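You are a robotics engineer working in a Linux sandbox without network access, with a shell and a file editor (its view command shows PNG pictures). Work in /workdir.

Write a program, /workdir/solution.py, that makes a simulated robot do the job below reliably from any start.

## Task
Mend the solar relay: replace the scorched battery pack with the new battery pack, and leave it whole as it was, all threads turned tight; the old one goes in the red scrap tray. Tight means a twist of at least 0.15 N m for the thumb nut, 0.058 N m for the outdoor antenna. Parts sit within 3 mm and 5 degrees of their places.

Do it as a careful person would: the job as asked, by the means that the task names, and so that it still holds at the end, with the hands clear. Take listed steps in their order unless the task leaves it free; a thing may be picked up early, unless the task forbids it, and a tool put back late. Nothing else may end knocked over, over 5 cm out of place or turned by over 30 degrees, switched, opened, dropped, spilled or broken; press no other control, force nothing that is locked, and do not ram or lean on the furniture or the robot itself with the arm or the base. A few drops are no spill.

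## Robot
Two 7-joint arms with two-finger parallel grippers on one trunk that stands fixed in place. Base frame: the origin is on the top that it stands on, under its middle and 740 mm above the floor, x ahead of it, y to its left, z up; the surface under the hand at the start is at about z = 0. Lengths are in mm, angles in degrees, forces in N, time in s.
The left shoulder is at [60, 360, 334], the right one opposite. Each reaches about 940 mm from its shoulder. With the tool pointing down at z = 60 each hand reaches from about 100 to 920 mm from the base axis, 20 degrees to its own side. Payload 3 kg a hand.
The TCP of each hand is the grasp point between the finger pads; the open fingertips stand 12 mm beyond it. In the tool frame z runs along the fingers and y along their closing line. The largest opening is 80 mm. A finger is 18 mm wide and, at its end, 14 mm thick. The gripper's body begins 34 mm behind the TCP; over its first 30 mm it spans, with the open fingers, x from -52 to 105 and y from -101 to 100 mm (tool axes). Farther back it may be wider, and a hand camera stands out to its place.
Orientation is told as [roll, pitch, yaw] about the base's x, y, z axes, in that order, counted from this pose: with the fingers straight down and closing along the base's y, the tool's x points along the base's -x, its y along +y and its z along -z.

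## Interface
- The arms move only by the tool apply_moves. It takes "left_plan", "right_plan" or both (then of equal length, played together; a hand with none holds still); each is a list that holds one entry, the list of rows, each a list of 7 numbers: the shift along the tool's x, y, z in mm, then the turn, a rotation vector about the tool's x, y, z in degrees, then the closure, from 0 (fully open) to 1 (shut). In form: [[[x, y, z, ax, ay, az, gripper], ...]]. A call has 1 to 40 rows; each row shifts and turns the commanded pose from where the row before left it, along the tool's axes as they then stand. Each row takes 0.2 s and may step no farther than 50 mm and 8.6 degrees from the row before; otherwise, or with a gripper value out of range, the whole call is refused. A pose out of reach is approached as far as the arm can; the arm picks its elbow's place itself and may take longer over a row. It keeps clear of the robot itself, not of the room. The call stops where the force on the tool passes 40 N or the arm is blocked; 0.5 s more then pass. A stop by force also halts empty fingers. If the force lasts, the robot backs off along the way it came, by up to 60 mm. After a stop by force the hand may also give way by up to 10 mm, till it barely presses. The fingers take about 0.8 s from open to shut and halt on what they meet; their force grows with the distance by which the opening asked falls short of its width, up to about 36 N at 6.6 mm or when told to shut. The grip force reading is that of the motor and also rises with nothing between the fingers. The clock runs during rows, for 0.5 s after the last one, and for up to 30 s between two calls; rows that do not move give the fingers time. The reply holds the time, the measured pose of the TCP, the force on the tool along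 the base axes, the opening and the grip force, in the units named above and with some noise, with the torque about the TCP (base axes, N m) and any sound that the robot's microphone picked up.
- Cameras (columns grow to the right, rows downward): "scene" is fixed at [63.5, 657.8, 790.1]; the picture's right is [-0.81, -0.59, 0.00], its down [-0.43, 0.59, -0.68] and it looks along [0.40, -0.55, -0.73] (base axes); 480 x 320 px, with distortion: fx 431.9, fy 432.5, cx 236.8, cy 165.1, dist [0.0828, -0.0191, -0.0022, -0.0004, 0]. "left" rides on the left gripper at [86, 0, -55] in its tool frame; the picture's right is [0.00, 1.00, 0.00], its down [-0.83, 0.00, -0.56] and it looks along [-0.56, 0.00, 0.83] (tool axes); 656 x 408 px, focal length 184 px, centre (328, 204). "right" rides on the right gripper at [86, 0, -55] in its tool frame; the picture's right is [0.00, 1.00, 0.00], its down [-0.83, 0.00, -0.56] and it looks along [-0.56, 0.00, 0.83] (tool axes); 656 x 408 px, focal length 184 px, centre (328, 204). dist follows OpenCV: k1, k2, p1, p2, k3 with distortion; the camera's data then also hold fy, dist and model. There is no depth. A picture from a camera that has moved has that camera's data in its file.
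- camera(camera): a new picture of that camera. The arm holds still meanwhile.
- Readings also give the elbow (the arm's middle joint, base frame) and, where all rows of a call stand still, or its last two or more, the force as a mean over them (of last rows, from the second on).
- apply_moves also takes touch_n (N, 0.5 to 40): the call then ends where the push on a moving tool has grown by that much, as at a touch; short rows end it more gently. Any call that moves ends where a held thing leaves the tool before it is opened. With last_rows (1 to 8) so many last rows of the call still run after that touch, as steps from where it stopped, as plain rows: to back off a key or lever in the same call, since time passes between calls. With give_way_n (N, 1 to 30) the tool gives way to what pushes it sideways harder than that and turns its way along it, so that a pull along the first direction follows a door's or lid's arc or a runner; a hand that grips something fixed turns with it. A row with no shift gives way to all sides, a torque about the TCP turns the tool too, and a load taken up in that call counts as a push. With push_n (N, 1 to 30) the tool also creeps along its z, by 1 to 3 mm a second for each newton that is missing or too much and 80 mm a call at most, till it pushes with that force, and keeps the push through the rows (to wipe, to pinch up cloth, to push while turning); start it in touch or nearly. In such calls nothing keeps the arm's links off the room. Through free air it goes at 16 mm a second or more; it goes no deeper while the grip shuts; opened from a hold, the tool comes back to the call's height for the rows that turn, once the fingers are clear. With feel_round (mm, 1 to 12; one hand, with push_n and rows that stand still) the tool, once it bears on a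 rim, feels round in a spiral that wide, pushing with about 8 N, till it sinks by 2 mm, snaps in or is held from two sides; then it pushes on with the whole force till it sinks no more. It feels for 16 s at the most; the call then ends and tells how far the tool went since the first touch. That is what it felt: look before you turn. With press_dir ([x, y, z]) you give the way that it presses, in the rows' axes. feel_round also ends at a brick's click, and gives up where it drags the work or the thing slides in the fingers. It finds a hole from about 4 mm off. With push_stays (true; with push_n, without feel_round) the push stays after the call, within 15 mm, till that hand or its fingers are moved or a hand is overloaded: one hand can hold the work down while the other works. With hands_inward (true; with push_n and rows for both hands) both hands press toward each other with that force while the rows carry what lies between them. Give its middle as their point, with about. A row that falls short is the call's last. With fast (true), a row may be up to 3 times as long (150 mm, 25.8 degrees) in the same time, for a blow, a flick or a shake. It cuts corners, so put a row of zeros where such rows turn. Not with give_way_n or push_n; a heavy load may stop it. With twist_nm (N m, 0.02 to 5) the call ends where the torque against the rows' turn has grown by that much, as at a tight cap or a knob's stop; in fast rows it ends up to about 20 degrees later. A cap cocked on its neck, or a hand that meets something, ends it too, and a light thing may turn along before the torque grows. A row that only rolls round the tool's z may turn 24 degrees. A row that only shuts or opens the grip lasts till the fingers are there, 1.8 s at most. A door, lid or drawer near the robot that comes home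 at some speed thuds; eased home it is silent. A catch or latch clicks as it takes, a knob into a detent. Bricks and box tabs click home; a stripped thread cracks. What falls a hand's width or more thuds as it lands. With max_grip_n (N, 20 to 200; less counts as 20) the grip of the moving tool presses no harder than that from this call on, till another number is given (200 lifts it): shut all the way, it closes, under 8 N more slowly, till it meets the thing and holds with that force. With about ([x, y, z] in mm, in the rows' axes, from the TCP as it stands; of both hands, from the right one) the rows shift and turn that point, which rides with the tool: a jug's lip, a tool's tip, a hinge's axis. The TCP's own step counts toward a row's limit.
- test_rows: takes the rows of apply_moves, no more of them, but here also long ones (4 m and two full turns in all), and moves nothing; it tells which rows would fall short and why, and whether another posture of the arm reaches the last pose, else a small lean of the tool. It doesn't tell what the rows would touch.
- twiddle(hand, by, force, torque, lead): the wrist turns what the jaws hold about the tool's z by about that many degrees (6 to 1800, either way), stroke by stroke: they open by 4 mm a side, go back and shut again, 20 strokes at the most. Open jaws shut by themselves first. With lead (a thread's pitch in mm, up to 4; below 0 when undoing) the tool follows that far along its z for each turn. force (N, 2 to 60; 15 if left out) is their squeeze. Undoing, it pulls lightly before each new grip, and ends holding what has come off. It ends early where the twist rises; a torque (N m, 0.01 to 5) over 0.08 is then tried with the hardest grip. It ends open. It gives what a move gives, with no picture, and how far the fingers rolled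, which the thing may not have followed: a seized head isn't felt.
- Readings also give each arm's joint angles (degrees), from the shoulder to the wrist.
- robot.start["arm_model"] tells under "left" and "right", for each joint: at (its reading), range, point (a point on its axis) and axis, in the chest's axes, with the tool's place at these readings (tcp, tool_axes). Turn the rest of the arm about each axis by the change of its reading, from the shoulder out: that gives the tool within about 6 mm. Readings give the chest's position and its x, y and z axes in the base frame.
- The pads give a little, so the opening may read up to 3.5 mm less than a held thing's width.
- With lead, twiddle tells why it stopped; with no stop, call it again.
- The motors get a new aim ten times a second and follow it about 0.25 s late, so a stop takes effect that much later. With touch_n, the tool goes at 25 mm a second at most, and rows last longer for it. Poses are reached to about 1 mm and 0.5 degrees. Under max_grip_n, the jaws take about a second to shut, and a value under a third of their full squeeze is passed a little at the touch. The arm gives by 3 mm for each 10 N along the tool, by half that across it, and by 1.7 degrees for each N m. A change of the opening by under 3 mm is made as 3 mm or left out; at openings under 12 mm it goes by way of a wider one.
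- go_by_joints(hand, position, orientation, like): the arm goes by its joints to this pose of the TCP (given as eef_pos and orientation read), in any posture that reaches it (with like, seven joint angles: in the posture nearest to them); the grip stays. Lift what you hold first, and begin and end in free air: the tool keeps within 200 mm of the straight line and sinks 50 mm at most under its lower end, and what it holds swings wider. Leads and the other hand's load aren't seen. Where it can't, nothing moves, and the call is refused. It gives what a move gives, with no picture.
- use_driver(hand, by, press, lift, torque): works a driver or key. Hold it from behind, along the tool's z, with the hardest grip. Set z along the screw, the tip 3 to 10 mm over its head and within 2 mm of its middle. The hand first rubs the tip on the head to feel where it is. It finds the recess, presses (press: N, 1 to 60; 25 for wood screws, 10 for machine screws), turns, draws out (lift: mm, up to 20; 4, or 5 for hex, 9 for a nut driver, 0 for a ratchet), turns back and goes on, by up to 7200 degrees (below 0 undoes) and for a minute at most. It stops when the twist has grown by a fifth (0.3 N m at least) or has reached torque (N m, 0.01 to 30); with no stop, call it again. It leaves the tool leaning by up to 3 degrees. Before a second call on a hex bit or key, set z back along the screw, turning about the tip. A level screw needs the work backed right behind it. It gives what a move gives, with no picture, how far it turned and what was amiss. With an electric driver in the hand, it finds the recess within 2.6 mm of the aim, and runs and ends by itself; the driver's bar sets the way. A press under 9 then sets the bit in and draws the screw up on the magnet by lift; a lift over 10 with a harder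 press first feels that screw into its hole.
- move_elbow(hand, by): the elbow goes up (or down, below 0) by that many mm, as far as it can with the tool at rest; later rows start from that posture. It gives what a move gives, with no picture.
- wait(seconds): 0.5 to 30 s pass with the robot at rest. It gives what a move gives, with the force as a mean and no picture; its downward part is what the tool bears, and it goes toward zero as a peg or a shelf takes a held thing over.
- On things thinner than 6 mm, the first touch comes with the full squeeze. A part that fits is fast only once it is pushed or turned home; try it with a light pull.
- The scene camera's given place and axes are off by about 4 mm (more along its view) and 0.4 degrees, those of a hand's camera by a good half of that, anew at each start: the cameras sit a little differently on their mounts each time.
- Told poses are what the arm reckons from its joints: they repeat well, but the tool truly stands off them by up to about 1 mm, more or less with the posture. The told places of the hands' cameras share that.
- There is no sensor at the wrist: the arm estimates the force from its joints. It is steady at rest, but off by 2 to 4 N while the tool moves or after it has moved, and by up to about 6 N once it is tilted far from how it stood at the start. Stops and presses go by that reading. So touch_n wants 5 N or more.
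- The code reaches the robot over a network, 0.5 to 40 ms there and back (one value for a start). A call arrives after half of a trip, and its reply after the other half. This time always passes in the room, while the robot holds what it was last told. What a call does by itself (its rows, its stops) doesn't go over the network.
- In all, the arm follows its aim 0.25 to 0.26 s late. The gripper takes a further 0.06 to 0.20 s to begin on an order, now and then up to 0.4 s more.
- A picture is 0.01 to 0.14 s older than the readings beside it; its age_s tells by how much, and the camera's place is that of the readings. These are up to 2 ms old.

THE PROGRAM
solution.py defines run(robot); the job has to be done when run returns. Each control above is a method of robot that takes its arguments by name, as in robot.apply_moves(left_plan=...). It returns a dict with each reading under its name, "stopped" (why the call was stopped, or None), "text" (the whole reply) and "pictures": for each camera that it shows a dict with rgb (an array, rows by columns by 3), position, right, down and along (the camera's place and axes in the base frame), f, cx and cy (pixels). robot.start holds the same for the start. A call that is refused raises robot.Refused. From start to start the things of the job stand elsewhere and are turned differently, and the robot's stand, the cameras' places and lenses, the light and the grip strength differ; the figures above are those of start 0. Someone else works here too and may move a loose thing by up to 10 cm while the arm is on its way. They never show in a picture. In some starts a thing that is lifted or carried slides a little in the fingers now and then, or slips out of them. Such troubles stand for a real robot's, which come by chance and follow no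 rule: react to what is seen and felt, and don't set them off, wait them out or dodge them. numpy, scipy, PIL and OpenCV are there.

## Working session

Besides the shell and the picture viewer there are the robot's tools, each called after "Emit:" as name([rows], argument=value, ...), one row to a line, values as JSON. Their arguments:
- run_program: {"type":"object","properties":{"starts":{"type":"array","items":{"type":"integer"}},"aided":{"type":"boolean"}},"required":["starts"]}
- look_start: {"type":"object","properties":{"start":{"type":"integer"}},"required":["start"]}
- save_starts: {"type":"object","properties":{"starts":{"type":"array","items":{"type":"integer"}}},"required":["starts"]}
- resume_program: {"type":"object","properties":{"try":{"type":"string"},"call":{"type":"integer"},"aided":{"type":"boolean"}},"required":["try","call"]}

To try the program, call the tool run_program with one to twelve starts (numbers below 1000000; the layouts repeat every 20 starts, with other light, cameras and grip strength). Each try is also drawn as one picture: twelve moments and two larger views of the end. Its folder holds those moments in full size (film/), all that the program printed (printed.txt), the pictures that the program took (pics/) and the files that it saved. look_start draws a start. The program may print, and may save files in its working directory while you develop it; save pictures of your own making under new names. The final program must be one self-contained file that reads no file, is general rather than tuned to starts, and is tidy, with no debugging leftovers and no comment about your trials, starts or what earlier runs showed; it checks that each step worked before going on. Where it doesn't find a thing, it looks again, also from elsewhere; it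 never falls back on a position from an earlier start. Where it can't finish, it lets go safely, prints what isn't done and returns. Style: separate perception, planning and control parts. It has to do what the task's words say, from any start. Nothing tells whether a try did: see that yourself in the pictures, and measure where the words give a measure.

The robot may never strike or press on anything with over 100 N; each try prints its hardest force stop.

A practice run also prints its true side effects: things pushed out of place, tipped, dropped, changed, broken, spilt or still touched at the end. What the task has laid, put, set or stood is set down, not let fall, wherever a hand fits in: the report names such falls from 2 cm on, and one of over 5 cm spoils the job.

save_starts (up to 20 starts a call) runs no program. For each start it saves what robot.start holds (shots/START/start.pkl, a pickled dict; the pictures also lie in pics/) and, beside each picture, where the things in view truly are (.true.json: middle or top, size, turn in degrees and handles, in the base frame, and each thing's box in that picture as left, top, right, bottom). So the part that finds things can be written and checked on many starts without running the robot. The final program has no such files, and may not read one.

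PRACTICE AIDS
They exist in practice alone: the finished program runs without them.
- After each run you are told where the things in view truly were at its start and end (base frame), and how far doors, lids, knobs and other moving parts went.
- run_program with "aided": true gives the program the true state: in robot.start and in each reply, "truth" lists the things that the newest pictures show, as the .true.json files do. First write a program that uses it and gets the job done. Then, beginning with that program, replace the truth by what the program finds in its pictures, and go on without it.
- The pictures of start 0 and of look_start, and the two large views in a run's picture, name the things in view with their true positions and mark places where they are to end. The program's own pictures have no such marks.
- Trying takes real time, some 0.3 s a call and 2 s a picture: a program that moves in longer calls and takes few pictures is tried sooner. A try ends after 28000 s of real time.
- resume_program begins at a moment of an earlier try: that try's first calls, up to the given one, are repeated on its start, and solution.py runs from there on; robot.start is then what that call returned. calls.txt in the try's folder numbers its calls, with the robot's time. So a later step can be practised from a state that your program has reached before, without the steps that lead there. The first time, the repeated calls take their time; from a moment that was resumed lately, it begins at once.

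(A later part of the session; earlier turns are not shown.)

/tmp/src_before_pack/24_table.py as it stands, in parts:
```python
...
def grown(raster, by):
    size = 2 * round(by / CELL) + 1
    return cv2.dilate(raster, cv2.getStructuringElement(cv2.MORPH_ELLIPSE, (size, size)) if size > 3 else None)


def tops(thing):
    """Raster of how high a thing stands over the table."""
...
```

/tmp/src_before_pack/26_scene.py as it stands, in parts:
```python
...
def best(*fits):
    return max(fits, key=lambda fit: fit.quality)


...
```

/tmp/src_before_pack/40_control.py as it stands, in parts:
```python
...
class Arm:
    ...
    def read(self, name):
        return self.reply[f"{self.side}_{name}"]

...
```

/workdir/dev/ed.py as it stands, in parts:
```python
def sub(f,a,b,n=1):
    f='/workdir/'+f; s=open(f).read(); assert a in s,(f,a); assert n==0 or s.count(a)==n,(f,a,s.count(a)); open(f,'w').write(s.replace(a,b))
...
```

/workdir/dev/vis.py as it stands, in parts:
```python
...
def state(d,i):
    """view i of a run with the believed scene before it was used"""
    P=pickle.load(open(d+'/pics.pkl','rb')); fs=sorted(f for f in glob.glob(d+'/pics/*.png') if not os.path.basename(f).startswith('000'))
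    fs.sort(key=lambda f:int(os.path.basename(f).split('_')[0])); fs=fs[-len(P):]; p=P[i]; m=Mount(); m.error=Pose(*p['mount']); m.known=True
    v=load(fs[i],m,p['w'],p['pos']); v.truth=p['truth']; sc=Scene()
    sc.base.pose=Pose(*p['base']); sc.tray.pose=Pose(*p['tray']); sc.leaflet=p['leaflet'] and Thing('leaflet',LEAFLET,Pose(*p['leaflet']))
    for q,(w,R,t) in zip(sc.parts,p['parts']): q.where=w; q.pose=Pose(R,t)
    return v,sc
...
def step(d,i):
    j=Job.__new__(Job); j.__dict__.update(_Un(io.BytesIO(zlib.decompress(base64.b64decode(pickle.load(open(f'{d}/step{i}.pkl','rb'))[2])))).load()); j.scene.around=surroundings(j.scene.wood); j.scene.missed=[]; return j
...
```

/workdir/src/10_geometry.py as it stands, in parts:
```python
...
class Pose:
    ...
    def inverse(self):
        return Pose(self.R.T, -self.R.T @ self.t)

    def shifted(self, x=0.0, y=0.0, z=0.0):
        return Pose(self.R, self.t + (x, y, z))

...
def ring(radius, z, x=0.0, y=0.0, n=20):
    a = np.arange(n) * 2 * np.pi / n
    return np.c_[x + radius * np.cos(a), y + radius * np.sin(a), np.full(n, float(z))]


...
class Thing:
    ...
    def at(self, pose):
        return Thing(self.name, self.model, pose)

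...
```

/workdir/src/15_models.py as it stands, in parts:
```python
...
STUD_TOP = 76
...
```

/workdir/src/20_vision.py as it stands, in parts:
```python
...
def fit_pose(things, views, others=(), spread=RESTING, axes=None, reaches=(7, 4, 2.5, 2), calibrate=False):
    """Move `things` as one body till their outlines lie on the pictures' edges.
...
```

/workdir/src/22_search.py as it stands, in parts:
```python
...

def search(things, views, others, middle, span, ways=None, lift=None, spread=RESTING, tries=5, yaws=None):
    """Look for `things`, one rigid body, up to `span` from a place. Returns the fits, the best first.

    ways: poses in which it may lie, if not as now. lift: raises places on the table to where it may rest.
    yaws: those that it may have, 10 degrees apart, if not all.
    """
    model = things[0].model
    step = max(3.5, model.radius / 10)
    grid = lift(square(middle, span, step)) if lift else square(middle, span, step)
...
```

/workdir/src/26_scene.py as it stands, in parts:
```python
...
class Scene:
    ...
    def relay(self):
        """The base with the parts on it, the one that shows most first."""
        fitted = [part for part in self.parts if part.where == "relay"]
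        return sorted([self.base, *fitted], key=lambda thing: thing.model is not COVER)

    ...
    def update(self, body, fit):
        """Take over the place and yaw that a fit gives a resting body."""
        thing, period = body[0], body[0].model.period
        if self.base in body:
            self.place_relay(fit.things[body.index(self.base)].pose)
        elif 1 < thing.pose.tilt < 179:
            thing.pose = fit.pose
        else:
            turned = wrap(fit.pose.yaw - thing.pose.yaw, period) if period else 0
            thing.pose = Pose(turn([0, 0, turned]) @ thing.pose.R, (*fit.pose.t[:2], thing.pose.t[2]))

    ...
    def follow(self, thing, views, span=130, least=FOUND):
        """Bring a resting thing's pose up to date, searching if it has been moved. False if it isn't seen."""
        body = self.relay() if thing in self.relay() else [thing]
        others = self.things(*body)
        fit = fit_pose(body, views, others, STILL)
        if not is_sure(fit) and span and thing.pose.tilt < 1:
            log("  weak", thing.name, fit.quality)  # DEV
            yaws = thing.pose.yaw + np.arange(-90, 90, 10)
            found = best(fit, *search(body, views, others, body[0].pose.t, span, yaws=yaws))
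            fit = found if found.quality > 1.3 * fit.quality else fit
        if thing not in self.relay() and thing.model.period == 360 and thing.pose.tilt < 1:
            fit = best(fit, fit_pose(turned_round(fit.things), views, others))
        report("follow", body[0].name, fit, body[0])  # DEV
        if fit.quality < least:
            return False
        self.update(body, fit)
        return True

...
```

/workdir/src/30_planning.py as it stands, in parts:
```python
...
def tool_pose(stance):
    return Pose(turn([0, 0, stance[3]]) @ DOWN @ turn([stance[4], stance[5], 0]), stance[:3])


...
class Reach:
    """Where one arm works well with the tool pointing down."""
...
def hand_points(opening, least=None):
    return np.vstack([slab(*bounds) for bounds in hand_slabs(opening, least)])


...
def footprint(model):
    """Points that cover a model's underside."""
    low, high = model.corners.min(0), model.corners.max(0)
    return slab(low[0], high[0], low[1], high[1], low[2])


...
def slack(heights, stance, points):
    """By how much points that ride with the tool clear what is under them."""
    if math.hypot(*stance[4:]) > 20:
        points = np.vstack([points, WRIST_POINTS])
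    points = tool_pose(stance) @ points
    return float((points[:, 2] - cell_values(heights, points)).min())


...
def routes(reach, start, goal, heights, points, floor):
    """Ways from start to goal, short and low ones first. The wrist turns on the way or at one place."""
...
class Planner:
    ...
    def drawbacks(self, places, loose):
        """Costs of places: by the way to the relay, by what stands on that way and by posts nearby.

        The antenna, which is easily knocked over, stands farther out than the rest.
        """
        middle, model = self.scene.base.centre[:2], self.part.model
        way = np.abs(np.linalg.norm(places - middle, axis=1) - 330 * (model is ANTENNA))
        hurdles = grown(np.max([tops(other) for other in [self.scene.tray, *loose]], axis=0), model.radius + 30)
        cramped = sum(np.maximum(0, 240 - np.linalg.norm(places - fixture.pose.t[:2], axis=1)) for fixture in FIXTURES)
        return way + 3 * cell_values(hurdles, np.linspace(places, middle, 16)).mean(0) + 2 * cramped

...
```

```bash
cd /workdir; cat dev/ed.py; cat dev/vis.py; grep -v gap runs/062_start432/log.txt | awk '/^#35[0-9] /{f=1} f{print} /^#38[0-5] /{c++; if(c>5) exit}' | cut -c1-260 | head -90
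```

```text
def sub(f,a,b,n=1):
    f='/workdir/'+f; s=open(f).read(); assert a in s,(f,a); assert n==0 or s.count(a)==n,(f,a,s.count(a)); open(f,'w').write(s.replace(a,b))
def cut(f,a,b,new):
    f='/workdir/'+f; s=open(f).read(); i=s.index(a); j=s.index(b,i) if b else len(s); open(f,'w').write(s[:i]+new+s[j:])
import json,glob,sys,os
import numpy as np, cv2
G=globals()
for f in sorted(glob.glob('/workdir/src/*.py')): exec(open(f).read(),G)
def log(*a): print(*a)
def report(tag,name,fit,thing): print(tag,name,f'q{fit.quality:.2f} e{fit.edges:.2f} a{fit.area:.2f} n{fit.count}',fit.pose.t-thing.pose.t,round(fit.pose.tilt,1))
def load(path,mount,w,tcp=None):
    p=json.load(open(path[:-4]+'.json')); p['rgb']=cv2.imread(path)[...,::-1]
    R=np.column_stack([p['right'],p['down'],p['along']]); v=View(p,mount,tcp if tcp is not None else (Pose(R,p['position'])@CAMERA_IN_TOOL.inverse()).t,w); v.name=os.path.basename(path); return v
def draw(v,things,others=(),s=3,pad=15,crop=True,hand=False):
    im=cv2.resize((np.clip(v.image,0,1)*255).astype(np.uint8),None,fx=s,fy=s,interpolation=cv2.INTER_CUBIC)
    pts,pix,nr,col=outline(v,things,others)
    if hand:
        g=np.mgrid[0:656:3,0:408:3].reshape(2,-1).T.astype(float); c=v.cast(g,[])[1]
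        for q in g[c==HAND]: cv2.circle(im,tuple(((q+.5)*s).astype(int)),1,(255,0,255),-1)
    if len(pix):
        off,conf=trace(v,pix,nr,col,2.5)
        for q,o,c in zip(pix,off,conf):
            cv2.circle(im,tuple(np.rint(((q+.5)*s-.5)*16).astype(int)),18,(0,255,0) if abs(o)<.9 and c>.25 else (255,0,255) if c>.25 else (0,255,255),-1,cv2.LINE_AA,4)
    if crop:
        c=np.clip(v.project(np.vstack([t.pose@t.model.corners for t in things])),0,v.size-1)
        lo=np.maximum(c.min(0)-pad,0).astype(int)*s; hi=(c.max(0)+pad).astype(int)*s
        im=im[lo[1]:hi[1],lo[0]:hi[0]]
    return np.ascontiguousarray(im[::-1,::-1])
def sheet(ims,out='/workdir/pics/m.png',W=1400,H=None):
    if H: ims=[cv2.resize(i,None,fx=min(H/i.shape[0],W/i.shape[1]),fy=min(H/i.shape[0],W/i.shape[1]),interpolation=cv2.INTER_AREA) for i in ims]
    x=y=h=0; pl=[]
    for i in ims:
        if x+i.shape[1]>W and x: x=0; y+=h; h=0
        pl.append((x,y)); x+=i.shape[1]+3; h=max(h,i.shape[0]+3)
    S=np.zeros((y+h,max(a+i.shape[1] for (a,b),i in zip(pl,ims)),3),np.uint8)
    for (a,b),i in zip(pl,ims): S[b:b+i.shape[0],a:a+i.shape[1]]=i
    cv2.imwrite(out,S[...,::-1])
def ortho(v,pose,z,lx,ly,s=6):
    X,Y=np.meshgrid(np.arange(-lx*s/2,lx*s/2)/s,-np.arange(-ly*s/2,ly*s/2)/s)
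    px=v.project(pose@np.stack([X,Y,np.full(X.shape,z)],-1)).astype(np.float32)
    im=(np.clip(cv2.remap(v.image,px,None,cv2.INTER_CUBIC),0,1)*255).astype(np.uint8)
    for k in range(-int(lx/20)*10,int(lx/2)+1,10):
        for j in range(-int(ly/20)*10,int(ly/2)+1,10): cv2.circle(im,(int(lx*s/2+k*s),int(ly*s/2-j*s)),3 if k==0 or j==0 else 1,(0,255,0),-1)
    return im

import pickle,time
np.set_printoptions(precision=1,suppress=True)
F=Pose.flat
def runviews(d,mounts=None):
    mounts=mounts or {'left':Mount(),'right':Mount()}
    P=pickle.load(open(d+'/pics.pkl','rb')); fs=sorted(f for f in glob.glob(d+'/pics/*.png') if not os.path.basename(f).startswith('000'))
    vs=[]
    for p,f in zip(P,fs):
        v=load(f,mounts[p['side']],p['w'],p['pos']); v.truth=p['truth']; v.side=p['side']; v.n=p['n']; vs.append(v)
    return vs
def state(d,i):
    """view i of a run with the believed scene before it was used"""
    P=pickle.load(open(d+'/pics.pkl','rb')); fs=sorted(f for f in glob.glob(d+'/pics/*.png') if not os.path.basename(f).startswith('000'))
    fs.sort(key=lambda f:int(os.path.basename(f).split('_')[0])); fs=fs[-len(P):]; p=P[i]; m=Mount(); m.error=Pose(*p['mount']); m.known=True
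    v=load(fs[i],m,p['w'],p['pos']); v.truth=p['truth']; sc=Scene()
    sc.base.pose=Pose(*p['base']); sc.tray.pose=Pose(*p['tray']); sc.leaflet=p['leaflet'] and Thing('leaflet',LEAFLET,Pose(*p['leaflet']))
    for q,(w,R,t) in zip(sc.parts,p['parts']): q.where=w; q.pose=Pose(R,t)
    return v,sc
def held_views(d):
    P=pickle.load(open(d+'/pics.pkl','rb'))
    return [(i,[w for w,_,_ in p['parts']].index('hand')) for i,p in enumerate(P) if 'parts' in p and 'hand' in [w for w,_,_ in p['parts']]]
import io,zlib,base64
class _Un(pickle.Unpickler):
    def persistent_load(s,k): return G.get(k)
def step(d,i):
    j=Job.__new__(Job); j.__dict__.update(_Un(io.BytesIO(zlib.decompress(base64.b64decode(pickle.load(open(f'{d}/step{i}.pkl','rb'))[2])))).load()); j.scene.around=surroundings(j.scene.wood); j.scene.missed=[]; return j
def locates(d):
    """(pic indices, step) of each locate in a run"""
    import re
    out=[]; pics=[]; step=0
    for l in open(d+'/log.txt'):
        if l.startswith('====='): step=int(l.split()[1])
        m=re.match(r'#\d+ pic (\d+)',l)
        if m: pics.append(int(m[1]))
        if re.match(r'LOST|RETRY|DROP|  settled|   locate ',l) and not l.startswith('   locate '): pics=[]
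        if l.startswith('   locate '): out.append((pics[-3:],step,l.split(' q ')[0][10:])); pics=[]
    return out
def lost_state(d,pics,name):
    vs=[state(d,i)[0] for i in pics]; sc=state(d,pics[-1])[1]
    for v in vs: v.mount=vs[0].mount
    c=[p for p in sc.parts if p.name==name and p.where in (None,'astray')] or [p for p in sc.parts if p.name==name]
    return vs,sc,c[0]
#350 pic 72
  cands 0.79@[272, 93, 29]t90 0.78@[272, 93, 29]t90 0.78@[272, 93, 29]t90 0.78@[272, 93, 29]t90
   locate new pack q 0.79 e 0.93 n 150 moved [-0.1, 0.2, -0.3] -0.0 tilt 89.6 ERR [0.1, 0.4, -0.3] -0.3 tilt 90
  settled astray [280.1, 87.3, 28.6] 89.64
  plan pick astray True [271.8, 93.6, 30.6, 142.7, -0.0, 11.6] 212 67.6
#351 test 
#352 ap r 546.1 264.6 99.0 79.1 | 0.0 11.6 142.6 F -1.1 0.2 -1.2 T 0.19 w 78.5 J 28 -44
#353 pic 73
   follow new pack q 0.87 e 0.91 n 100 moved [0.1, 0.2, -0.0] -0.1 tilt 89.6 ERR [0.2, 0.6, -0.3] -0.4 tilt 90
#354 ap r 547.1 264.8 98.8 75.2 | 0.0 11.5 142.5 F -0.5 -0.7 -0.6 T 0.19 w 78.5 J 28 -43
#355 ap r 549.4 271.8 94.5 30.4 | 0.0 11.5 142.6 F 0.2 0.6 -0.1 T 0.02 w 78.5 J 23 -39 touch=7
#356 ap r 550.8 271.8 94.3 30.5 | 0.0 11.5 142.6 F 0.05 0.27 0.68 T 0.1 w 68.0 J 23 -39
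#357 ap r 552.3 271.8 93.6 55.4 | 0.0 11.5 142.6 F -0.4 -0.5 -2.5 T 0.11 w 68.0 J 26 -42
  plan put table [219.9, -107.6, 20.9, 110.0, 0.0, 12.0] 90.0
#358 test 
#359 ap r 556.8 220.3 -107.7 46.0 | 0.3 12.1 110.3 F -0.9 0.7 -0.6 T 0.0 w 68.0 J 22 -15
#360 pic 74
   held new pack q 0.92 e 0.95 n 100 moved [-0.0, -0.1, -0.0] -0.7 tilt 91.7 ERR [-0.5, 0.8, -0.3] -0.5 tilt 91
   in hand [9.9, 0.1, 4.1] [-89.1, 1.1, -79.5]
#361 ap r 557.8 219.8 -107.3 45.9 | 0.3 10.5 110.8 F -1.4 0.6 -1.8 T 0.1 w 68.0 J 22 -16
#362 ap r 560.3 220.0 -107.2 20.8 | 0.3 10.5 110.8 F 2.2 0.1 -0.8 T 0.03 w 68.0 J 16 -5 touch=5 stopped in row 10 (right hand): TOUCH
   touch True -0.38
#363 ap r 561.7 220.0 -107.2 20.8 | 0.3 10.5 110.8 F 2.14 0.09 0.04 T 0.03 w 75.9 J 16 -5
#364 ap r 563.0 216.5 -100.3 64.5 | 0.3 10.5 110.8 F -0.1 -0.3 -1.4 T 0.05 w 75.9 J 28 -24
#365 pic 75
   follow new pack q 0.62 e 0.71 n 100 moved [0.8, 0.5, -0.0] 1.2 tilt 90.0 ERR [0.6, 0.4, -0.1] 0.2 tilt 90
  settled astray [224.2, -116.9, 18.9] 90.0
  plan pick astray True [219.2, -104.2, 23.0, 111.2, 0.0, 42.0] 233.0 67.6
#366 test 
#367 ap r 566.9 208.4 -76.1 60.2 | 0.2 42.0 111.4 F -0.9 0.3 -0.6 T 0.05 w 79.0 J 37 -3
#368 pic 76
   follow new pack q 0.96 e 0.97 n 100 moved [0.2, -0.7, 0.0] -0.5 tilt 90.0 ERR [0.9, -0.3, -0.1] -0.3 tilt 90
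#369 ap r 567.9 208.7 -76.3 56.3 | 0.2 42.1 110.9 F -0.1 0.9 -0.1 T 0.01 w 79.0 J 37 -3
#370 ap r 570.4 219.3 -105.0 23.2 | 0.3 42.1 110.9 F -0.2 -0.9 -0.8 T 0.02 w 79.0 J 32 1 touch=7
#371 ap r 572.0 219.2 -105.0 23.2 | 0.3 42.1 110.9 F -0.2 -0.81 -0.62 T 0.01 w 68.0 J 32 1
#372 ap r 573.5 219.9 -104.9 48.3 | 0.2 42.0 110.9 F -0.1 -1.1 -2.5 T -0.14 w 67.5 J 35 -3
  plan put table [379.1, 305.4, 20.1, 70.0, 0.0, -30.0] 18.0
#373 test 
#374 ap r 577.9 379.1 305.5 45.2 | -0.1 -30.2 70.0 F -0.4 0.3 0.3 T 0.18 w 67.8 J 11 20
#375 pic 77
  weak held new pack 0.02 0.06
   held new pack q 0.43 e 0.81 n 100 moved [-0.1, 0.1, -9.1] -0.3 tilt 17.5 ERR [-6.0, -15.9, 4.4] -1.4 tilt 38
   in hand [12.0, 0.1, 20.1] [-89.5, 0.8, -47.6]
#376 ap r 578.9 379.2 305.6 45.6 | -1.0 -29.7 70.8 F -0.2 0.3 0.0 T 0.11 w 67.8 J 11 20
#377 ap r 580.3 379.6 305.5 37.7 | -0.8 -29.9 70.7 F -0.7 -0.3 0.8 T 0.1 w 67.8 J 10 20 touch=5 stopped in row 4 (right hand): TOUCH
   touch True 8.52
#378 ap r 581.2 379.3 305.4 45.4 | -0.8 -29.9 70.8 F -0.7 -0.2 -1.3 T 0.03 w 67.8 J 11 20
#379 pic 78
   held new pack q 0.44 e 0.82 n 100 moved [-0.0, 0.0, 0.0] -0.0 tilt 17.7 ERR [-5.6, -16.1, 4.6] -1.0 tilt 39
   in hand [11.9, 0.1, 20.1] [-89.5, 0.8, -47.6]
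#380 ap r 582.2 379.2 305.4 44.8 | -0.5 -29.4 70.6 F 1.0 -1.2 -1.3 T 0.17 w 67.8 J 12 19
#381 ap r 583.5 378.6 305.8 37.8 | -0.6 -29.8 70.6 F 1.4 -0.7 0.1 T 0.32 w 67.8 J 10 20 touch=5 stopped in row 4 (right hand): TOUCH
   touch True 8.63
#382 ap r 584.4 379.1 305.2 45.0 | -0.6 -29.7 70.6 F 0.8 0.1 -1.9 T 0.25 w 67.8 J 11 19
#383 test 
#384 ap r 587.6 363.8 267.7 210.5 | 0.0 -0.1 -10.8 F -0.5 0.7 -0.9 T 0.08 w 67.8 J 2 76
#385 pic 79
```

```bash
cd /workdir; cat src/24_table.py | sed -n 1,80p; cat > /tmp/t1.py <<'E'
exec(open('/workdir/dev/vis.py').read())
d='/workdir/runs/062_start432'
v,sc=state(d,77)
j=step(d,10); sc.wood=j.scene.wood; sc.around=j.scene.around
p=sc.new_pack; g=p.pose.inverse()@v.hand.pose
reach=Reach('right'); start=np.array([219.9,-104.9,48.3,110.9,0.2,42.0]); goal=np.array([379.1,305.4,45.2,70,0,-30.])
heights=sc.heights(p); pts=np.vstack([hand_points(68,0),g.inverse()@p.model.corners,g.inverse()@footprint(p.model)])
floor=28-(pts@tool_pose(goal).R[2]).min()
w=routes(reach,start,goal,heights,pts,floor)[0]
for s in w:
    P=tool_pose(s)@g.inverse(); c=P@p.model.corners
    print(s, 'low',c[:,2].min().round(1),'slack',round(slack(heights,s,pts),1))
print(sc.base.pose.t, STUD_TOP, [(q.name,q.where,q.pose.t) for q in sc.parts])
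E
python3 /tmp/t1.py
```

```text
CELL = 4.0
CORNER = np.array([-100.0, -700.0])
CELLS = np.mgrid[:250, :375].transpose(1, 2, 0) * CELL + CORNER


def cell_values(raster, points):
    index = np.clip(np.rint((points[..., :2] - CORNER) / CELL), 0, np.array(raster.shape) - 1).astype(int)
    return raster[index[..., 0], index[..., 1]]


def grown(raster, by):
    size = 2 * round(by / CELL) + 1
    return cv2.dilate(raster, cv2.getStructuringElement(cv2.MORPH_ELLIPSE, (size, size)) if size > 3 else None)


def tops(thing):
    """Raster of how high a thing stands over the table."""
    near = np.linalg.norm(CELLS - thing.centre[:2], axis=-1) < thing.model.radius + CELL
    sky = np.r_[thing.centre[:2], 1e5]
    rays = unit(np.c_[CELLS[near], np.zeros(near.sum())] - sky)
    reach = np.min([solid.hit(thing.pose.inverse() @ sky, rays @ thing.pose.R)[0]
                    for solid in thing.model.solids], axis=0)
    raster = np.zeros(CELLS.shape[:2], np.float32)
    raster[near] = np.maximum(sky[2] + reach * rays[:, 2], 0)
    return raster


def surroundings(wood):
    """Raster of the robot's own posts, of the wall behind the table and of what may stand beside it."""
    raster = np.max([tops(fixture) for fixture in FIXTURES], axis=0)
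    sides = np.flatnonzero(wood.sum(0) > 25)
    raster[:, :sides[0]] = raster[:, sides[-1]:] = 320
    raster[np.flatnonzero(wood.sum(1) > 20)[-1] - 3:] = 2000
    return raster


def height_map(things, around):
    """Raster of how high anything stands over the table, a little oversize."""
    raster = np.max([around, *[grown(tops(thing), 4) if thing.model is LEAFLET else tops(thing)
                               for thing in things]], axis=0)
    return grown(raster + np.float32(3) * (raster > 0), 4)


def plausibility(thing, surface):
    """How likely a thing lies as it does on a raster of heights: it is neither sunk in nor left to fall."""
    points = thing.pose @ thing.model.skin
    sunk = (points[:, 2] < cell_values(-grown(-surface, 4), points) - 3).mean()
    feet = points[points[:, 2] < cell_values(grown(surface, 4), points) + 2.5] - thing.centre
    borne = len(feet) > 0 and (feet @ ring(1, 0).T).max(0).min() > -2
    return (1 if borne else 0.75) * (1 - sunk) ** 2


def bare_wood(views):
    """Raster of the table top: true where some picture shows bare wood."""
    points = np.dstack([CELLS, np.zeros(CELLS.shape[:2])])
    seen = [look_up(view, cv2.blur(view.fit[WOOD], (3, 3)) * usable_pixels(view, [], HAND), points) for view in views]
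    wood = (np.max(seen, axis=0) > 0.5).astype(np.uint8)
    return cv2.morphologyEx(wood, cv2.MORPH_OPEN, np.ones((3, 3), np.uint8)) > 0


def find_leaflet(wood, views):
    """The standing leaflet hides a strip of wood, with bare wood before it and at both ends."""
    along = np.linspace(-200, 200, 21)
    hidden = np.array([(x, y, 0) for x in along for y in (-90, -70, -40)])
    before = np.array([(x, -103, 0) for x in along])
    beside = np.array([(x, y, 0) for x in (-220, 220) for y in (-100, -90, -75)])
    places = CELLS[110:230:2, 50:300:2].reshape(-1, 2)
    best, pose = 0.0, None
    for yaw in range(-130, -49, 2):
        share = [cell_values(wood, places[:, None] + (Pose.flat(0, 0, 0, yaw) @ points)[:, :2]).mean(1)
                 for points in (hidden, before, beside)]
        score = (1 - share[0]) ** 2 * share[1] * (0.2 + 0.8 * share[2])
        if score.max() > best:
            best, pose = score.max(), Pose.flat(*places[score.argmax()], 0, yaw)
    if best < 0.35:
        return None
    return fit_pose([Thing("leaflet", LEAFLET, pose)], views, reaches=(12, 8, 5, 3)).things[0]


[234.2 -77.   79.4 108.    0.2  36.9] low 55.1 slack 55.1
[248.1 -48.9  79.4 105.1   0.2  31.7] low 54.2 slack 10.0
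[254.8 -34.8  97.5 103.6   0.2  29.1] low 71.9 slack 35.5
[261.5 -20.6 115.6 102.1   0.2  26.6] low 89.6 slack 55.3
[274.5   8.  115.7  99.2   0.1  21.4] low 89.2 slack 22.2
[287.   36.8 115.7  96.3   0.1  16.3] low 88.9 slack 27.6
[299.1  65.8 115.7  93.4   0.1  11.1] low 88.9 slack 65.1
[310.7  95.  115.7  90.5   0.1   6. ] low 89.0 slack 10.0
[321.8 124.5 115.7  87.5   0.1   0.9] low 89.3 slack 33.2
[332.5 154.2 103.7  84.6   0.1  -4.3] low 77.8 slack 65.3
[342.8 184.   76.8  81.7   0.1  -9.4] low 51.7 slack 27.4
[352.6 214.1  76.8  78.8   0.  -14.6] low 52.7 slack 13.6
[361.9 244.3  76.8  75.8   0.  -19.7] low 53.8 slack 53.8
[370.7 274.8  48.1  72.9   0.  -24.9] low 26.5 slack 26.5
[379.1 305.4  48.1  70.    0.  -30. ] low 28.0 slack 28.0
[379.1 305.4  45.2  70.    0.  -30. ] low 25.1 slack 25.1
[277.7  53.5   0. ] 76 [('antenna', 'table', array([ 604.3, -284.2,    0. ])), ('thumb nut', 'table', array([331.7, -93.2,   0. ])), ('thumb nut', 'table', array([187.8, 164.5,   0. ])), ('cover', 'table', array([ 364.7, -492.1,    0. ])), ('board', 'table', array([267.8, 260.8,   0. ])), ('sleeve', 'table', array([363.2, -27.7,   0. ])), ('sleeve', 'table', array([395.8,  19.9,   0. ])), ('clamp', 'table', array([ 316.7, -155.8,    0. ])), ('old pack', 'tray', array([ 445.1, -262.5,    4. ])), ('new pack', 'hand', array([379. , 305.2,  30.9]))]
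```

```bash
cd /workdir; grep -v gap runs/062_start432/log.txt | grep -n "follow relay\|weak relay\|RETRY\|TROUBLE\|=====" | sed -n '1,200p' | awk -F: '$1>560' | cut -c1-170 | head -40; grep -n "def ring" -A6 src/*.py
```

```text
564:RETRY the new pack does not come down where it should
587:RETRY the new pack has been moved
629:  weak relay 0.01
630:   follow relay q 0.33 e 0.56 n 100 moved [-16.6, 11.8, 0.0] 0.3 tilt 0.0 ERR [-11.9, -14.7, 0.0] 0.1 tilt 0
645:  weak relay 0.38
646:   follow relay q 0.38 e 0.49 n 150 moved [6.0, 7.1, -0.0] 0.1 tilt 0.0 ERR [-5.9, -4.5, -0.0] -0.8 tilt 0
647:RETRY the relay has been moved
654:  weak relay 0.48
655:   follow relay q 0.48 e 0.65 n 100 moved [-0.1, -2.4, -0.0] 1.0 tilt 0.0 ERR [-6.0, -6.9, -0.0] 0.3 tilt 0
663:  weak relay 0.46
664:   follow relay q 0.46 e 0.62 n 100 moved [-0.1, -0.1, -0.0] 0.0 tilt 0.0 ERR [-6.1, -7.0, -0.0] 0.3 tilt 0
672:  weak relay 0.44
673:   follow relay q 0.44 e 0.62 n 100 moved [0.2, -0.2, -0.0] -0.0 tilt 0.0 ERR [-6.0, -7.2, -0.0] 0.2 tilt 0
681:  weak relay 0.45
682:   follow relay q 0.45 e 0.63 n 100 moved [0.1, 0.3, -0.0] 0.0 tilt 0.0 ERR [-5.9, -7.9, -0.0] 0.3 tilt 0
690:  weak relay 0.42
691:   follow relay q 0.42 e 0.6 n 100 moved [-0.3, 0.2, -0.0] -0.0 tilt 0.0 ERR [-6.2, -7.7, -0.0] 0.2 tilt 0
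699:  weak relay 0.41
700:   follow relay q 0.41 e 0.6 n 100 moved [-0.3, -0.5, 0.0] 0.0 tilt 0.0 ERR [-6.5, -8.3, 0.0] 0.3 tilt 0
708:  weak relay 0.43
709:   follow relay q 0.43 e 0.61 n 100 moved [0.1, -0.1, -0.0] -0.1 tilt 0.0 ERR [-6.4, -8.4, -0.0] 0.2 tilt 0
717:  weak relay 0.42
718:   follow relay q 0.42 e 0.61 n 100 moved [-0.7, -1.0, -0.0] 0.0 tilt 0.0 ERR [-6.1, -7.3, -0.0] 0.2 tilt 0
737:  weak relay 0.45
738:   follow relay q 0.45 e 0.61 n 150 moved [0.2, 0.3, -0.0] 0.0 tilt 0.0 ERR [-5.8, -7.1, -0.0] 0.3 tilt 0
799:   follow relay q 0.55 e 0.64 n 100 moved [-0.3, -0.1, -0.0] 0.1 tilt 0.0 ERR [-6.1, -7.1, -0.0] 0.3 tilt 0
807:   follow relay q 0.54 e 0.64 n 100 moved [0.1, 0.1, -0.0] -0.1 tilt 0.0 ERR [-6.1, -7.1, -0.0] 0.3 tilt 0
815:   follow relay q 0.56 e 0.67 n 100 moved [-0.3, -0.0, -0.0] 0.0 tilt 0.0 ERR [-6.3, -7.1, -0.0] 0.3 tilt 0
823:   follow relay q 0.57 e 0.7 n 100 moved [0.4, 0.0, -0.0] -0.0 tilt 0.0 ERR [-6.0, -7.1, -0.0] 0.3 tilt 0
831:   follow relay q 0.55 e 0.67 n 100 moved [-1.4, -1.7, -0.0] 0.0 tilt 0.0 ERR [-6.3, -7.8, -0.0] 0.3 tilt 0
839:   follow relay q 0.58 e 0.7 n 100 moved [-0.0, 0.5, -0.0] 0.1 tilt 0.0 ERR [-6.4, -7.3, -0.0] 0.4 tilt 0
847:   follow relay q 0.58 e 0.7 n 100 moved [0.1, -0.2, -0.0] -0.0 tilt 0.0 ERR [-6.3, -7.5, -0.0] 0.4 tilt 0
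855:   follow relay q 0.57 e 0.68 n 100 moved [-0.0, -0.1, -0.0] -0.1 tilt 0.0 ERR [-6.4, -7.6, -0.0] 0.3 tilt 0
869:   follow relay q 0.79 e 0.86 n 150 moved [5.8, 7.0, -0.0] -0.1 tilt 0.0 ERR [-0.6, 0.4, -0.0] 0.2 tilt 0
874:RETRY the new pack does not go into its slot
907:   follow relay q 0.84 e 0.88 n 100 moved [-0.0, -0.0, -0.0] 0.2 tilt 0.0 ERR [-0.6, 0.4, -0.0] 0.4 tilt 0
918:   follow relay q 0.92 e 0.97 n 100 moved [0.2, -0.4, -0.0] -0.0 tilt 0.0 ERR [-0.4, -0.0, -0.0] 0.4 tilt 0
920:===== 11 clamp relay call 587 t 860
937:   follow relay q 0.86 e 0.92 n 100 moved [-0.2, 0.1, 0.0] -0.0 tilt 0.0 ERR [-0.7, 0.1, 0.0] 0.4 tilt 0
944:   follow relay q 0.88 e 0.95 n 100 moved [0.3, -0.1, -0.0] 0.0 tilt 0.0 ERR [-0.4, -0.0, -0.0] 0.4 tilt 0
src/10_geometry.py:52:def ring(radius, z, x=0.0, y=0.0, n=20):
src/10_geometry.py-53-    a = np.arange(n) * 2 * np.pi / n
src/10_geometry.py-54-    return np.c_[x + radius * np.cos(a), y + radius * np.sin(a), np.full(n, float(z))]
src/10_geometry.py-55-
src/10_geometry.py-56-
src/10_geometry.py-57-def rect(lx, ly, z, x=0.0, y=0.0, cut=0.0):
src/10_geometry.py-58-    """A level rectangle, anticlockwise, with its corners cut off by `cut`."""
```

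```bash
cd /workdir; cat runs/05[35]_start*/log.txt | grep -E "^   follow (relay|cover)" | awk '{q=int($4*10)/10; c[$2" "q]++} END{for(k in c) print k, c[k]}' | sort; python3 - <<'E'
exec(open('/workdir/dev/ed.py').read())
sub('src/22_search.py','''def search(things''','''def shaken(fit, views, others):
    """Fit again from all round a poor fit: where edges run side by side, a fit can stick some mm off."""
    while 0.1 < fit.quality < 0.65:
        starts = [[thing.at(thing.pose.shifted(*step)) for thing in fit.things] for step in ring(9, 0, n=8)]
        other = best(*[fit_pose(start, views, others) for start in starts])
        if other.quality < 1.1 * fit.quality:
            break
        fit = other
    return fit


def search(things''')
sub('src/26_scene.py','''        if thing not in self.relay() and thing.model.period == 360 and thing.pose.tilt < 1:
''','''        if self.base in body:
            fit = shaken(fit, views, others)
        elif thing.model.period == 360 and thing.pose.tilt < 1:
''')
E
grep -n "def shifted" -A3 src/10_geometry.py; time python3 dev/displace.py "RELAY relay"
```

```text
cover 0.5 3
cover 0.6 17
cover 0.7 119
cover 0.8 257
cover 0.9 79
relay 0.4 2
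relay 0.5 9
relay 0.6 17
relay 0.7 121
relay 0.8 393
relay 0.9 57
37:    def shifted(self, x=0.0, y=0.0, z=0.0):
38-        return Pose(self.R, self.t + (x, y, z))
39-
40-    @property
/044_start1103 38 RELAY relay 8 0
RELAY relay right/wrong/unseen/hidden [203, 1, 0, 0]
real	1m28.937s
user	1m27.423s
sys	0m0.858s
```

```bash
cd /workdir; cat dev/carry.py; cat dev/jitter.py; sed -n 1,104p src/17_parts.py; cat src/15_models.py
```

```text
exec(open('/workdir/dev/plan.py').read().split("if __name__")[0])
def carry(j,p,g):
    sc=j.scene; res=[]
    for k in range(5):
        c=j.planner(p,g).pick(j.main.stance)
        if c is None: return res+[None]
        r,st,gr=c; slot=p.where=='relay'
        p.where='hand'; c=j.planner(p,g).put(r,gr,r.wrist(st))
        if c is None: return res+[None]
        w,s2,t=c
        start=changed(st,z=STUD_TOP+p.height+12) if slot else st
        goal=changed(s2,z=s2[2]+STUD_TOP+12-p.slot.t[2]) if w=='relay' else s2
        H=sc.heights(p); pts=np.vstack([hand_points(round(gr.width),0),gr.pose.inverse()@p.model.corners,gr.pose.inverse()@footprint(p.model)])
        floor=28-(pts@tool_pose(goal).R[2]).min()
        goal=changed(goal,z=goal[2]+max(0,{'relay':0,'tray':120,'table':25}[w]-slack(H,goal,pts)))
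        ways=routes(r,start,goal,H,pts,floor)
        if not ways: return res+[None]
        poses=[tool_pose(s)@gr.pose.inverse() for s in ways[0]]
        gap=lambda o: min(np.linalg.norm((q@footprint(p.model))[:,None,:2]-(o.pose@footprint(o.model))[::3,:2],axis=-1).min() for q in poses) if o is not p and o.where=='table' else 999
        res.append((np.mean([q.t[2] for q in poses[2:7]] or [0]),gap(sc.parts[0]),gap(sc.parts[3]),len(poses)))
        p.pose=t if w=='relay' else settled(p,t,4*(w=='tray')); p.where=w if p.pose.tilt<1 else 'astray'
        if p.where==g: return res
    return res+[None]
def one(s):
    j=job(s); sc=j.scene; R=[]
    for p,g in [(p,'table') for p in sc.parts[:-2]]+[(sc.old_pack,'tray')]+[(p,'relay') for p in [sc.new_pack]+sc.parts[:-2][::-1]]:
        R.append(carry(j,p,g))
        if p is sc.old_pack:
            h=sc.heights(); im=cv2.applyColorMap(np.uint8(np.clip(np.sqrt(h)*16,0,255)),cv2.COLORMAP_JET)[20:215,20:330][::-1,::-1]; im=cv2.putText(im.copy(),str(s),(5,190),0,.6,(255,255,255),2)
    return R,im
if __name__=='__main__':
    from multiprocessing import Pool
    R=Pool(2).map(one,range(20)); ims=[r[1] for r in R]
    cv2.imwrite('pics/m.png',np.vstack([np.hstack(ims[i:i+4]) for i in range(0,20,4)]))
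    for k in range(18):
        A_=[x for r,_ in R for x in r[k]]; bad=[i for i,(r,_) in enumerate(R) if None in r[k]]; a=np.array([x for x in A_ if x])
        print(k+1,'moves',len(A_),'z %.0f'%a[:,0].mean(),'rows %.1f'%a[:,3].mean(),'near antenna',(a[:,1]<30).sum(),(a[:,1]<70).sum(),'over cover',(a[:,2]<15).sum(),'BAD' if bad else '',*bad)
exec(open('/workdir/dev/plan.py').read().split("if __name__")[0])
def one(a):
    s,seed,shift,yaw=a; rng=np.random.default_rng(1000*s+seed); j=job(s); sc=j.scene; out=''; b0=sc.base.pose
    for k,(p,g) in enumerate([(p,'table') for p in sc.parts[:-2]]+[(sc.old_pack,'tray')]+[(p,'relay') for p in [sc.new_pack]+sc.parts[:-2][::-1]]):
        if k in (0,3,16): sc.place_relay(Pose.flat(*(b0.t[:2]+rng.uniform(-shift,shift,2)),0,b0.yaw+rng.uniform(-yaw,yaw)))
        try: o=sim(j,p,g)
        except Trouble as e: o=f' TROUBLE {e}'
        if re.search('NOP|LOOP|TROUBLE',o): return f'{s}:{seed} step {k+1} {o} relay {sc.base.pose.t[:2]} {sc.base.pose.yaw:.0f} was {b0.t[:2]} {b0.yaw:.0f}'
        m=re.search(r'sw(\d+)',o)
        if m and int(m[1])<100: out+=f' step{k+1} sw{m[1]}'
    return out and f'{s}:{seed} {out}'
import re
if __name__=='__main__':
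    from multiprocessing import Pool
    n,shift,yaw=map(int,sys.argv[1:4]); L=list(map(int,sys.argv[4:])) or range(20)
    for r in Pool(2).imap(one,[(s,k,shift,yaw) for s in L for k in range(n)]):
        if r: print(r,flush=True)
DOWN = np.diag([-1.0, 1.0, -1.0])
LYING, OVER = (0, 90, 0), (0, 180, 0)
ACROSS, ALONG, ENDWISE = (0, 0, 0), (0, 0, 90), (90, 0, 0)
BACKS = (2, 5.5, 8.5, 10.5)


class Grip:
    """The tool's pose in a part's frame, with the jaws' opening on the way there and their reading on the part.

    proper: the part can be fitted with it. cost: how much less it is liked than the usual grip.
    """

    def __init__(self, pose, opening, width, proper=False, cost=0.0):
        self.pose, self.opening, self.width, self.proper, self.cost = pose, opening, width, proper, cost


class Part(Thing):
    """A part of the relay.

    slot: its place in the relay. height, opening, width, yaws: of its usual grip from above.
    ways: the turns, other than upright, in which it can lie; those that are soonest set right come first.
    holds: how else it can be pinched, as the direction of the closing line, the width and points between the pads.
    tip: the greatest tilt at which it may be let go on the table and still settles upright.
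    turns, torque: of its thread, if it has one, and the twist at which that is tight (N m).
    where: "relay" (fitted), "studs" (loose in its slot), "table" (upright), "astray", "tray", "hand" or None.
    """

    def __init__(self, name, model, slot, height, opening, width, yaws=ALL_ROUND, ways=(), holds=(),
                 tip=0, turns=0, torque=0.0):
        super().__init__(name, model, Pose())
        self.slot, self.where = Pose.flat(*slot), "relay"
        self.height, self.opening, self.width, self.yaws = height, opening, width, yaws
        self.ways, self.holds = [turn(way) for way in ((0, 0, 0), *ways)], holds
        self.tip, self.turns, self.torque = tip, turns, torque

    def way_of(self, pose):
        """Index of the way of lying that a pose is nearest to."""
        return int(np.argmax([way[2] @ pose.R[2] for way in self.ways]))

    def upright_grips(self, proper=True):
        shifts = (0, 20, -20) if self.model in (OLD_PACK, NEW_PACK) else (0,)
        return [Grip(Pose.flat(shift, 0, self.height, yaw) @ Pose(DOWN), opening, self.width, proper and not shift,
                     5 * abs(shift) + 8 * (self.opening - opening))
                for yaw in (self.yaws if self.model.period else [0]) for shift in shifts
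                for opening in (self.opening, self.width + 6)]

    def leaning_grips(self):
        """Grips from all sides of each hold, with the middle of the pads (best) or with their corners."""
        grips = []
        for closing, width, points in self.holds:
            sides, leans = (0, 180), range(0, 360, 6)
            if not self.model.period:
                sides, leans = (sides, (90, 270)) if closing == ENDWISE else ((0,), leans)
            for side, lean in itertools.product(sides, leans):
                R = turn(closing) @ turn([0, 0, side]) @ DOWN @ turn([0, lean, 0])
                for (rank, point), aside, back in itertools.product(enumerate(points), (0, 3.5, -3.5, 7, -7), BACKS):
                    pose = Pose(R, point + R @ (aside, 0, -back))
                    cost = 200 + 6 * back + 8 * abs(aside) + 50 * bool(rank)
                    grips += [Grip(pose, min(80, width + 11), width, cost=cost),
                              Grip(pose, width + 5, width, cost=cost + 50)]
        return grips


def flipped(sleeve):
    """The same pose of a sleeve, whose ends are alike, counted from its other end."""
    return sleeve @ Pose(turn(OVER), (0, 0, SLEEVE.height))


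def on_axis(*heights):
    return [(0, 0, z) for z in heights]


def relay_parts():
    """The parts in the order in which they come off, and the new pack last."""
    antenna = dict(height=71, opening=22, width=9.6, ways=[(0, 92, 0)], turns=3, torque=0.058,
                   holds=[(ACROSS, 9.7, on_axis(66, 86, 46)), (ACROSS, 14, on_axis(12, 3, 21))])
    nut = dict(height=14.5, opening=32, width=24.4, ways=[LYING, (0, 40, 0), OVER], tip=18, turns=6, torque=0.15,
               holds=[(ACROSS, 24.4, on_axis(10.4, 14, 6.5)), (ACROSS, 14, on_axis(1.5)),
                      (ENDWISE, 15.6, [(0, 0, 8), (5, 0, 8), (-5, 0, 8)])])
    cover = dict(height=71, opening=32, width=13.9, yaws=(90, 270), ways=[(90, 0, 0), (-90, 0, 0)], tip=18,
                 holds=[(ALONG, 13.9, [(0, y, 70) for y in (0, 14, -14)])])
    board = dict(height=15.3, opening=42, width=22.9, yaws=(0, 180), ways=[OVER], tip=18,
                 holds=[(ACROSS, 22.9, on_axis(8)), (ALONG, 30, on_axis(8)),
                        (ACROSS, 43.5, [(x, 0, 1) for x in (0, 48, -48)])])
    sleeve = dict(height=14.5, opening=28, width=15.1, yaws=(-15, 0, 15, 165, 180, 195), ways=[LYING], tip=24,
                  holds=[(ACROSS, 15.1, on_axis(8, 12.5)), (ENDWISE, 13.6, [(0, 0, 7), (5.5, 0, 7), (-5.5, 0, 7)])])
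    clamp = dict(height=17.3, opening=28, width=13.0, yaws=(0, 180), ways=[(105, 0, 0), (-105, 0, 0), OVER], tip=42,
                 holds=[(ACROSS, 13, on_axis(10)), (ALONG, 38.8, on_axis(12)),
                        (ACROSS, 19.6, [(x, 0, 2) for x in (0, 46, -46)])])
    pack = dict(height=23.4, opening=54, width=37.4, yaws=(0, 180), tip=24,
                ways=[(90, 0, 0), (-90, 0, 0), LYING, (0, -90, 0), OVER],
                holds=[(ACROSS, 37.4, [*on_axis(10, 15, 4), (24, 0, 10), (-24, 0, 10)]),
                       (ALONG, 67.6, on_axis(10, 15, 4)), (ENDWISE, 19.6, [(0, y, 10) for y in (0, 12, -12)])])
    return [Part("antenna", ANTENNA, (*POST, 67), **antenna),
            *[Part("thumb nut", NUT, (*stud, 67), **nut) for stud in STUDS],
            Part("cover", COVER, (0, 0, 10), **cover),
            Part("board", BOARD, (0, 0, 48), **board),
            *[Part("sleeve", SLEEVE, (*stud, 34), **sleeve) for stud in STUDS],
            Part("clamp", CLAMP, (0, 0, 30), **clamp),
            Part("old pack", OLD_PACK, (0, 0, 10), **pack),
            Part("new pack", NEW_PACK, (0, 0, 10), **pack)]


STUDS = ((44, 0), (-44, 0))
POST = (-70, 26)
STUD_TOP = 76
PITCH = 1.0
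ALL_ROUND = tuple(range(0, 360, 15))

BASE = Model(
    [box(GREY, 184.3, 100, 5, 10, cut=3, bevel=0.7, marks=[(ANY, rect(72, 41.6, 10))])]
    + [box(DARK, 164.3, 3.4, 10, 13.35, y=side * 42.3) for side in (1, -1)]
    + [box(DARK, 3.4, 80, 10, 13.35, x=side * 84.4) for side in (1, -1)]
    + [rod(ANY, [(4.6, 10), (4.6, STUD_TOP)], x, y, 10, traced=False) for x, y in (*STUDS, POST)], 6)
COVER = Model(
    [box(GREY, 180.3, 96, 0, 57, cut=2, bevel=0.4,
         marks=[(NAVY, rect(125.1, 17.6, 57, 10.1, side * 35.1)) for side in (1, -1)]
         + [(DARK, ring(3.6, 57, x, y, 10)) for x, y in STUDS] + [(DARK, ring(4.15, 57, *POST, 10))]),
     box(GREY, 14, 44, 57, 75, traced=False)], 6)
NUT = Model([rod(BLUE, [(12.9, 4.8), (12.9, 15.45), (12.35, 16)], marks=[(HOLE, ring(3, 16, n=10))]),
             rod(BLUE, [(7.2, 0), (7.2, 4.8)]), rod(HOLE, [(3, -0.01), (3, 0.01)], n=10)], 3, period=0)
ANTENNA = Model([rod(DARK, [(5.4, 24.2), (4.93, 92.8), (2.9, 96)], n=12),
                 rod(DARK, [(7.3, 0), (7.3, 24.2)], n=12)], 3, period=0)
SLEEVE = Model([rod(WHITE, [(8, 0), (8, 14)], marks=[(HOLE, ring(3.9, 14, n=10))]),
                rod(HOLE, [(3.9, -0.01), (3.9, 0.01)], n=10)], 2.5, period=0)
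CLAMP = Model([box(ORANGE, 107.4, 20, 0, 4, cut=1.5, marks=[(ANY, ring(3.4, 4, x, y, 10)) for x, y in STUDS]),
               box(ORANGE, 39.1, 13, 4, 15, bevel=0.4)], 3, period=180)
BOARD = Model([box(RED, 111.5, 43.9, 0, 1.6, cut=1.5, marks=[(ANY, ring(3.7, 1.6, x, y, 10)) for x, y in STUDS]),
               box(RED, 30.5, 23.9, 1.6, 12.25, marks=[(WHITE, rect(30.3, 23.7, 12.25))])], 4, period=180)
NEW_PACK = Model([box(BLUE, 67.9, 37.8, 0, 20, cut=1.5, bevel=1.7,
                      marks=[(PAPER, rect(39.3, 20, 20, -7)), (YELLOW, rect(7.7, 16.6, 20, 22.6))])], 3)
OLD_PACK = Model([box(BROWN, 67.6, 37.3, 0, 20, cut=1.5, bevel=1.9,
                      marks=[(PAPER, rect(23, 20, 20, -15.3)), (GLOSSY, ring(16.5, 20, 13.5))])], 3)
TRAY_FLOOR = 4
TRAY = Model([box(RED, 139.3, 99.5, 0, TRAY_FLOOR, cut=3, traced=False)]
             + [box(RED, 135, 3.3, TRAY_FLOOR, 23.6, y=side * 48.1) for side in (1, -1)]
             + [box(RED, 3.3, 95, TRAY_FLOOR, 23.6, x=side * 68) for side in (1, -1)], 6, period=180)
LEAFLET = Model([Solid(GREY, rect(420, 170, 0, y=-11), rect(420, 2, 265, y=39))], 14)
MAST = Model([rod(ANY, [(55, 0), (55, 60)]), box(ANY, 190, 64, 60, 107, x=-27), box(ANY, 140, 44, 107, 900, x=-60)], 50)
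SHOULDER = Model([rod(ANY, [(100, 0), (100, 900)])], 50)
FIXTURES = [Thing("mast", MAST, Pose()), *[Thing("shoulder", SHOULDER, Pose.flat(60, y)) for y in (360, -360)]]
```

```bash
cd /workdir; time python3 dev/carry.py > /tmp/c0.txt; python3 - <<'E'
exec(open('/workdir/dev/ed.py').read())
sub('src/30_planning.py','''        cramped = sum(''','''        hurdles = np.maximum(hurdles, grown(tops(self.scene.leaflet), 110) - 70)
        cramped = sum(''')
E
python3 dev/carry.py > /tmp/c1.txt; paste /tmp/c0.txt /tmp/c1.txt | column -t -s$'\t'
```

```text
real	0m51.077s
user	1m31.915s
sys	0m1.066s
bash: column: command not found
```

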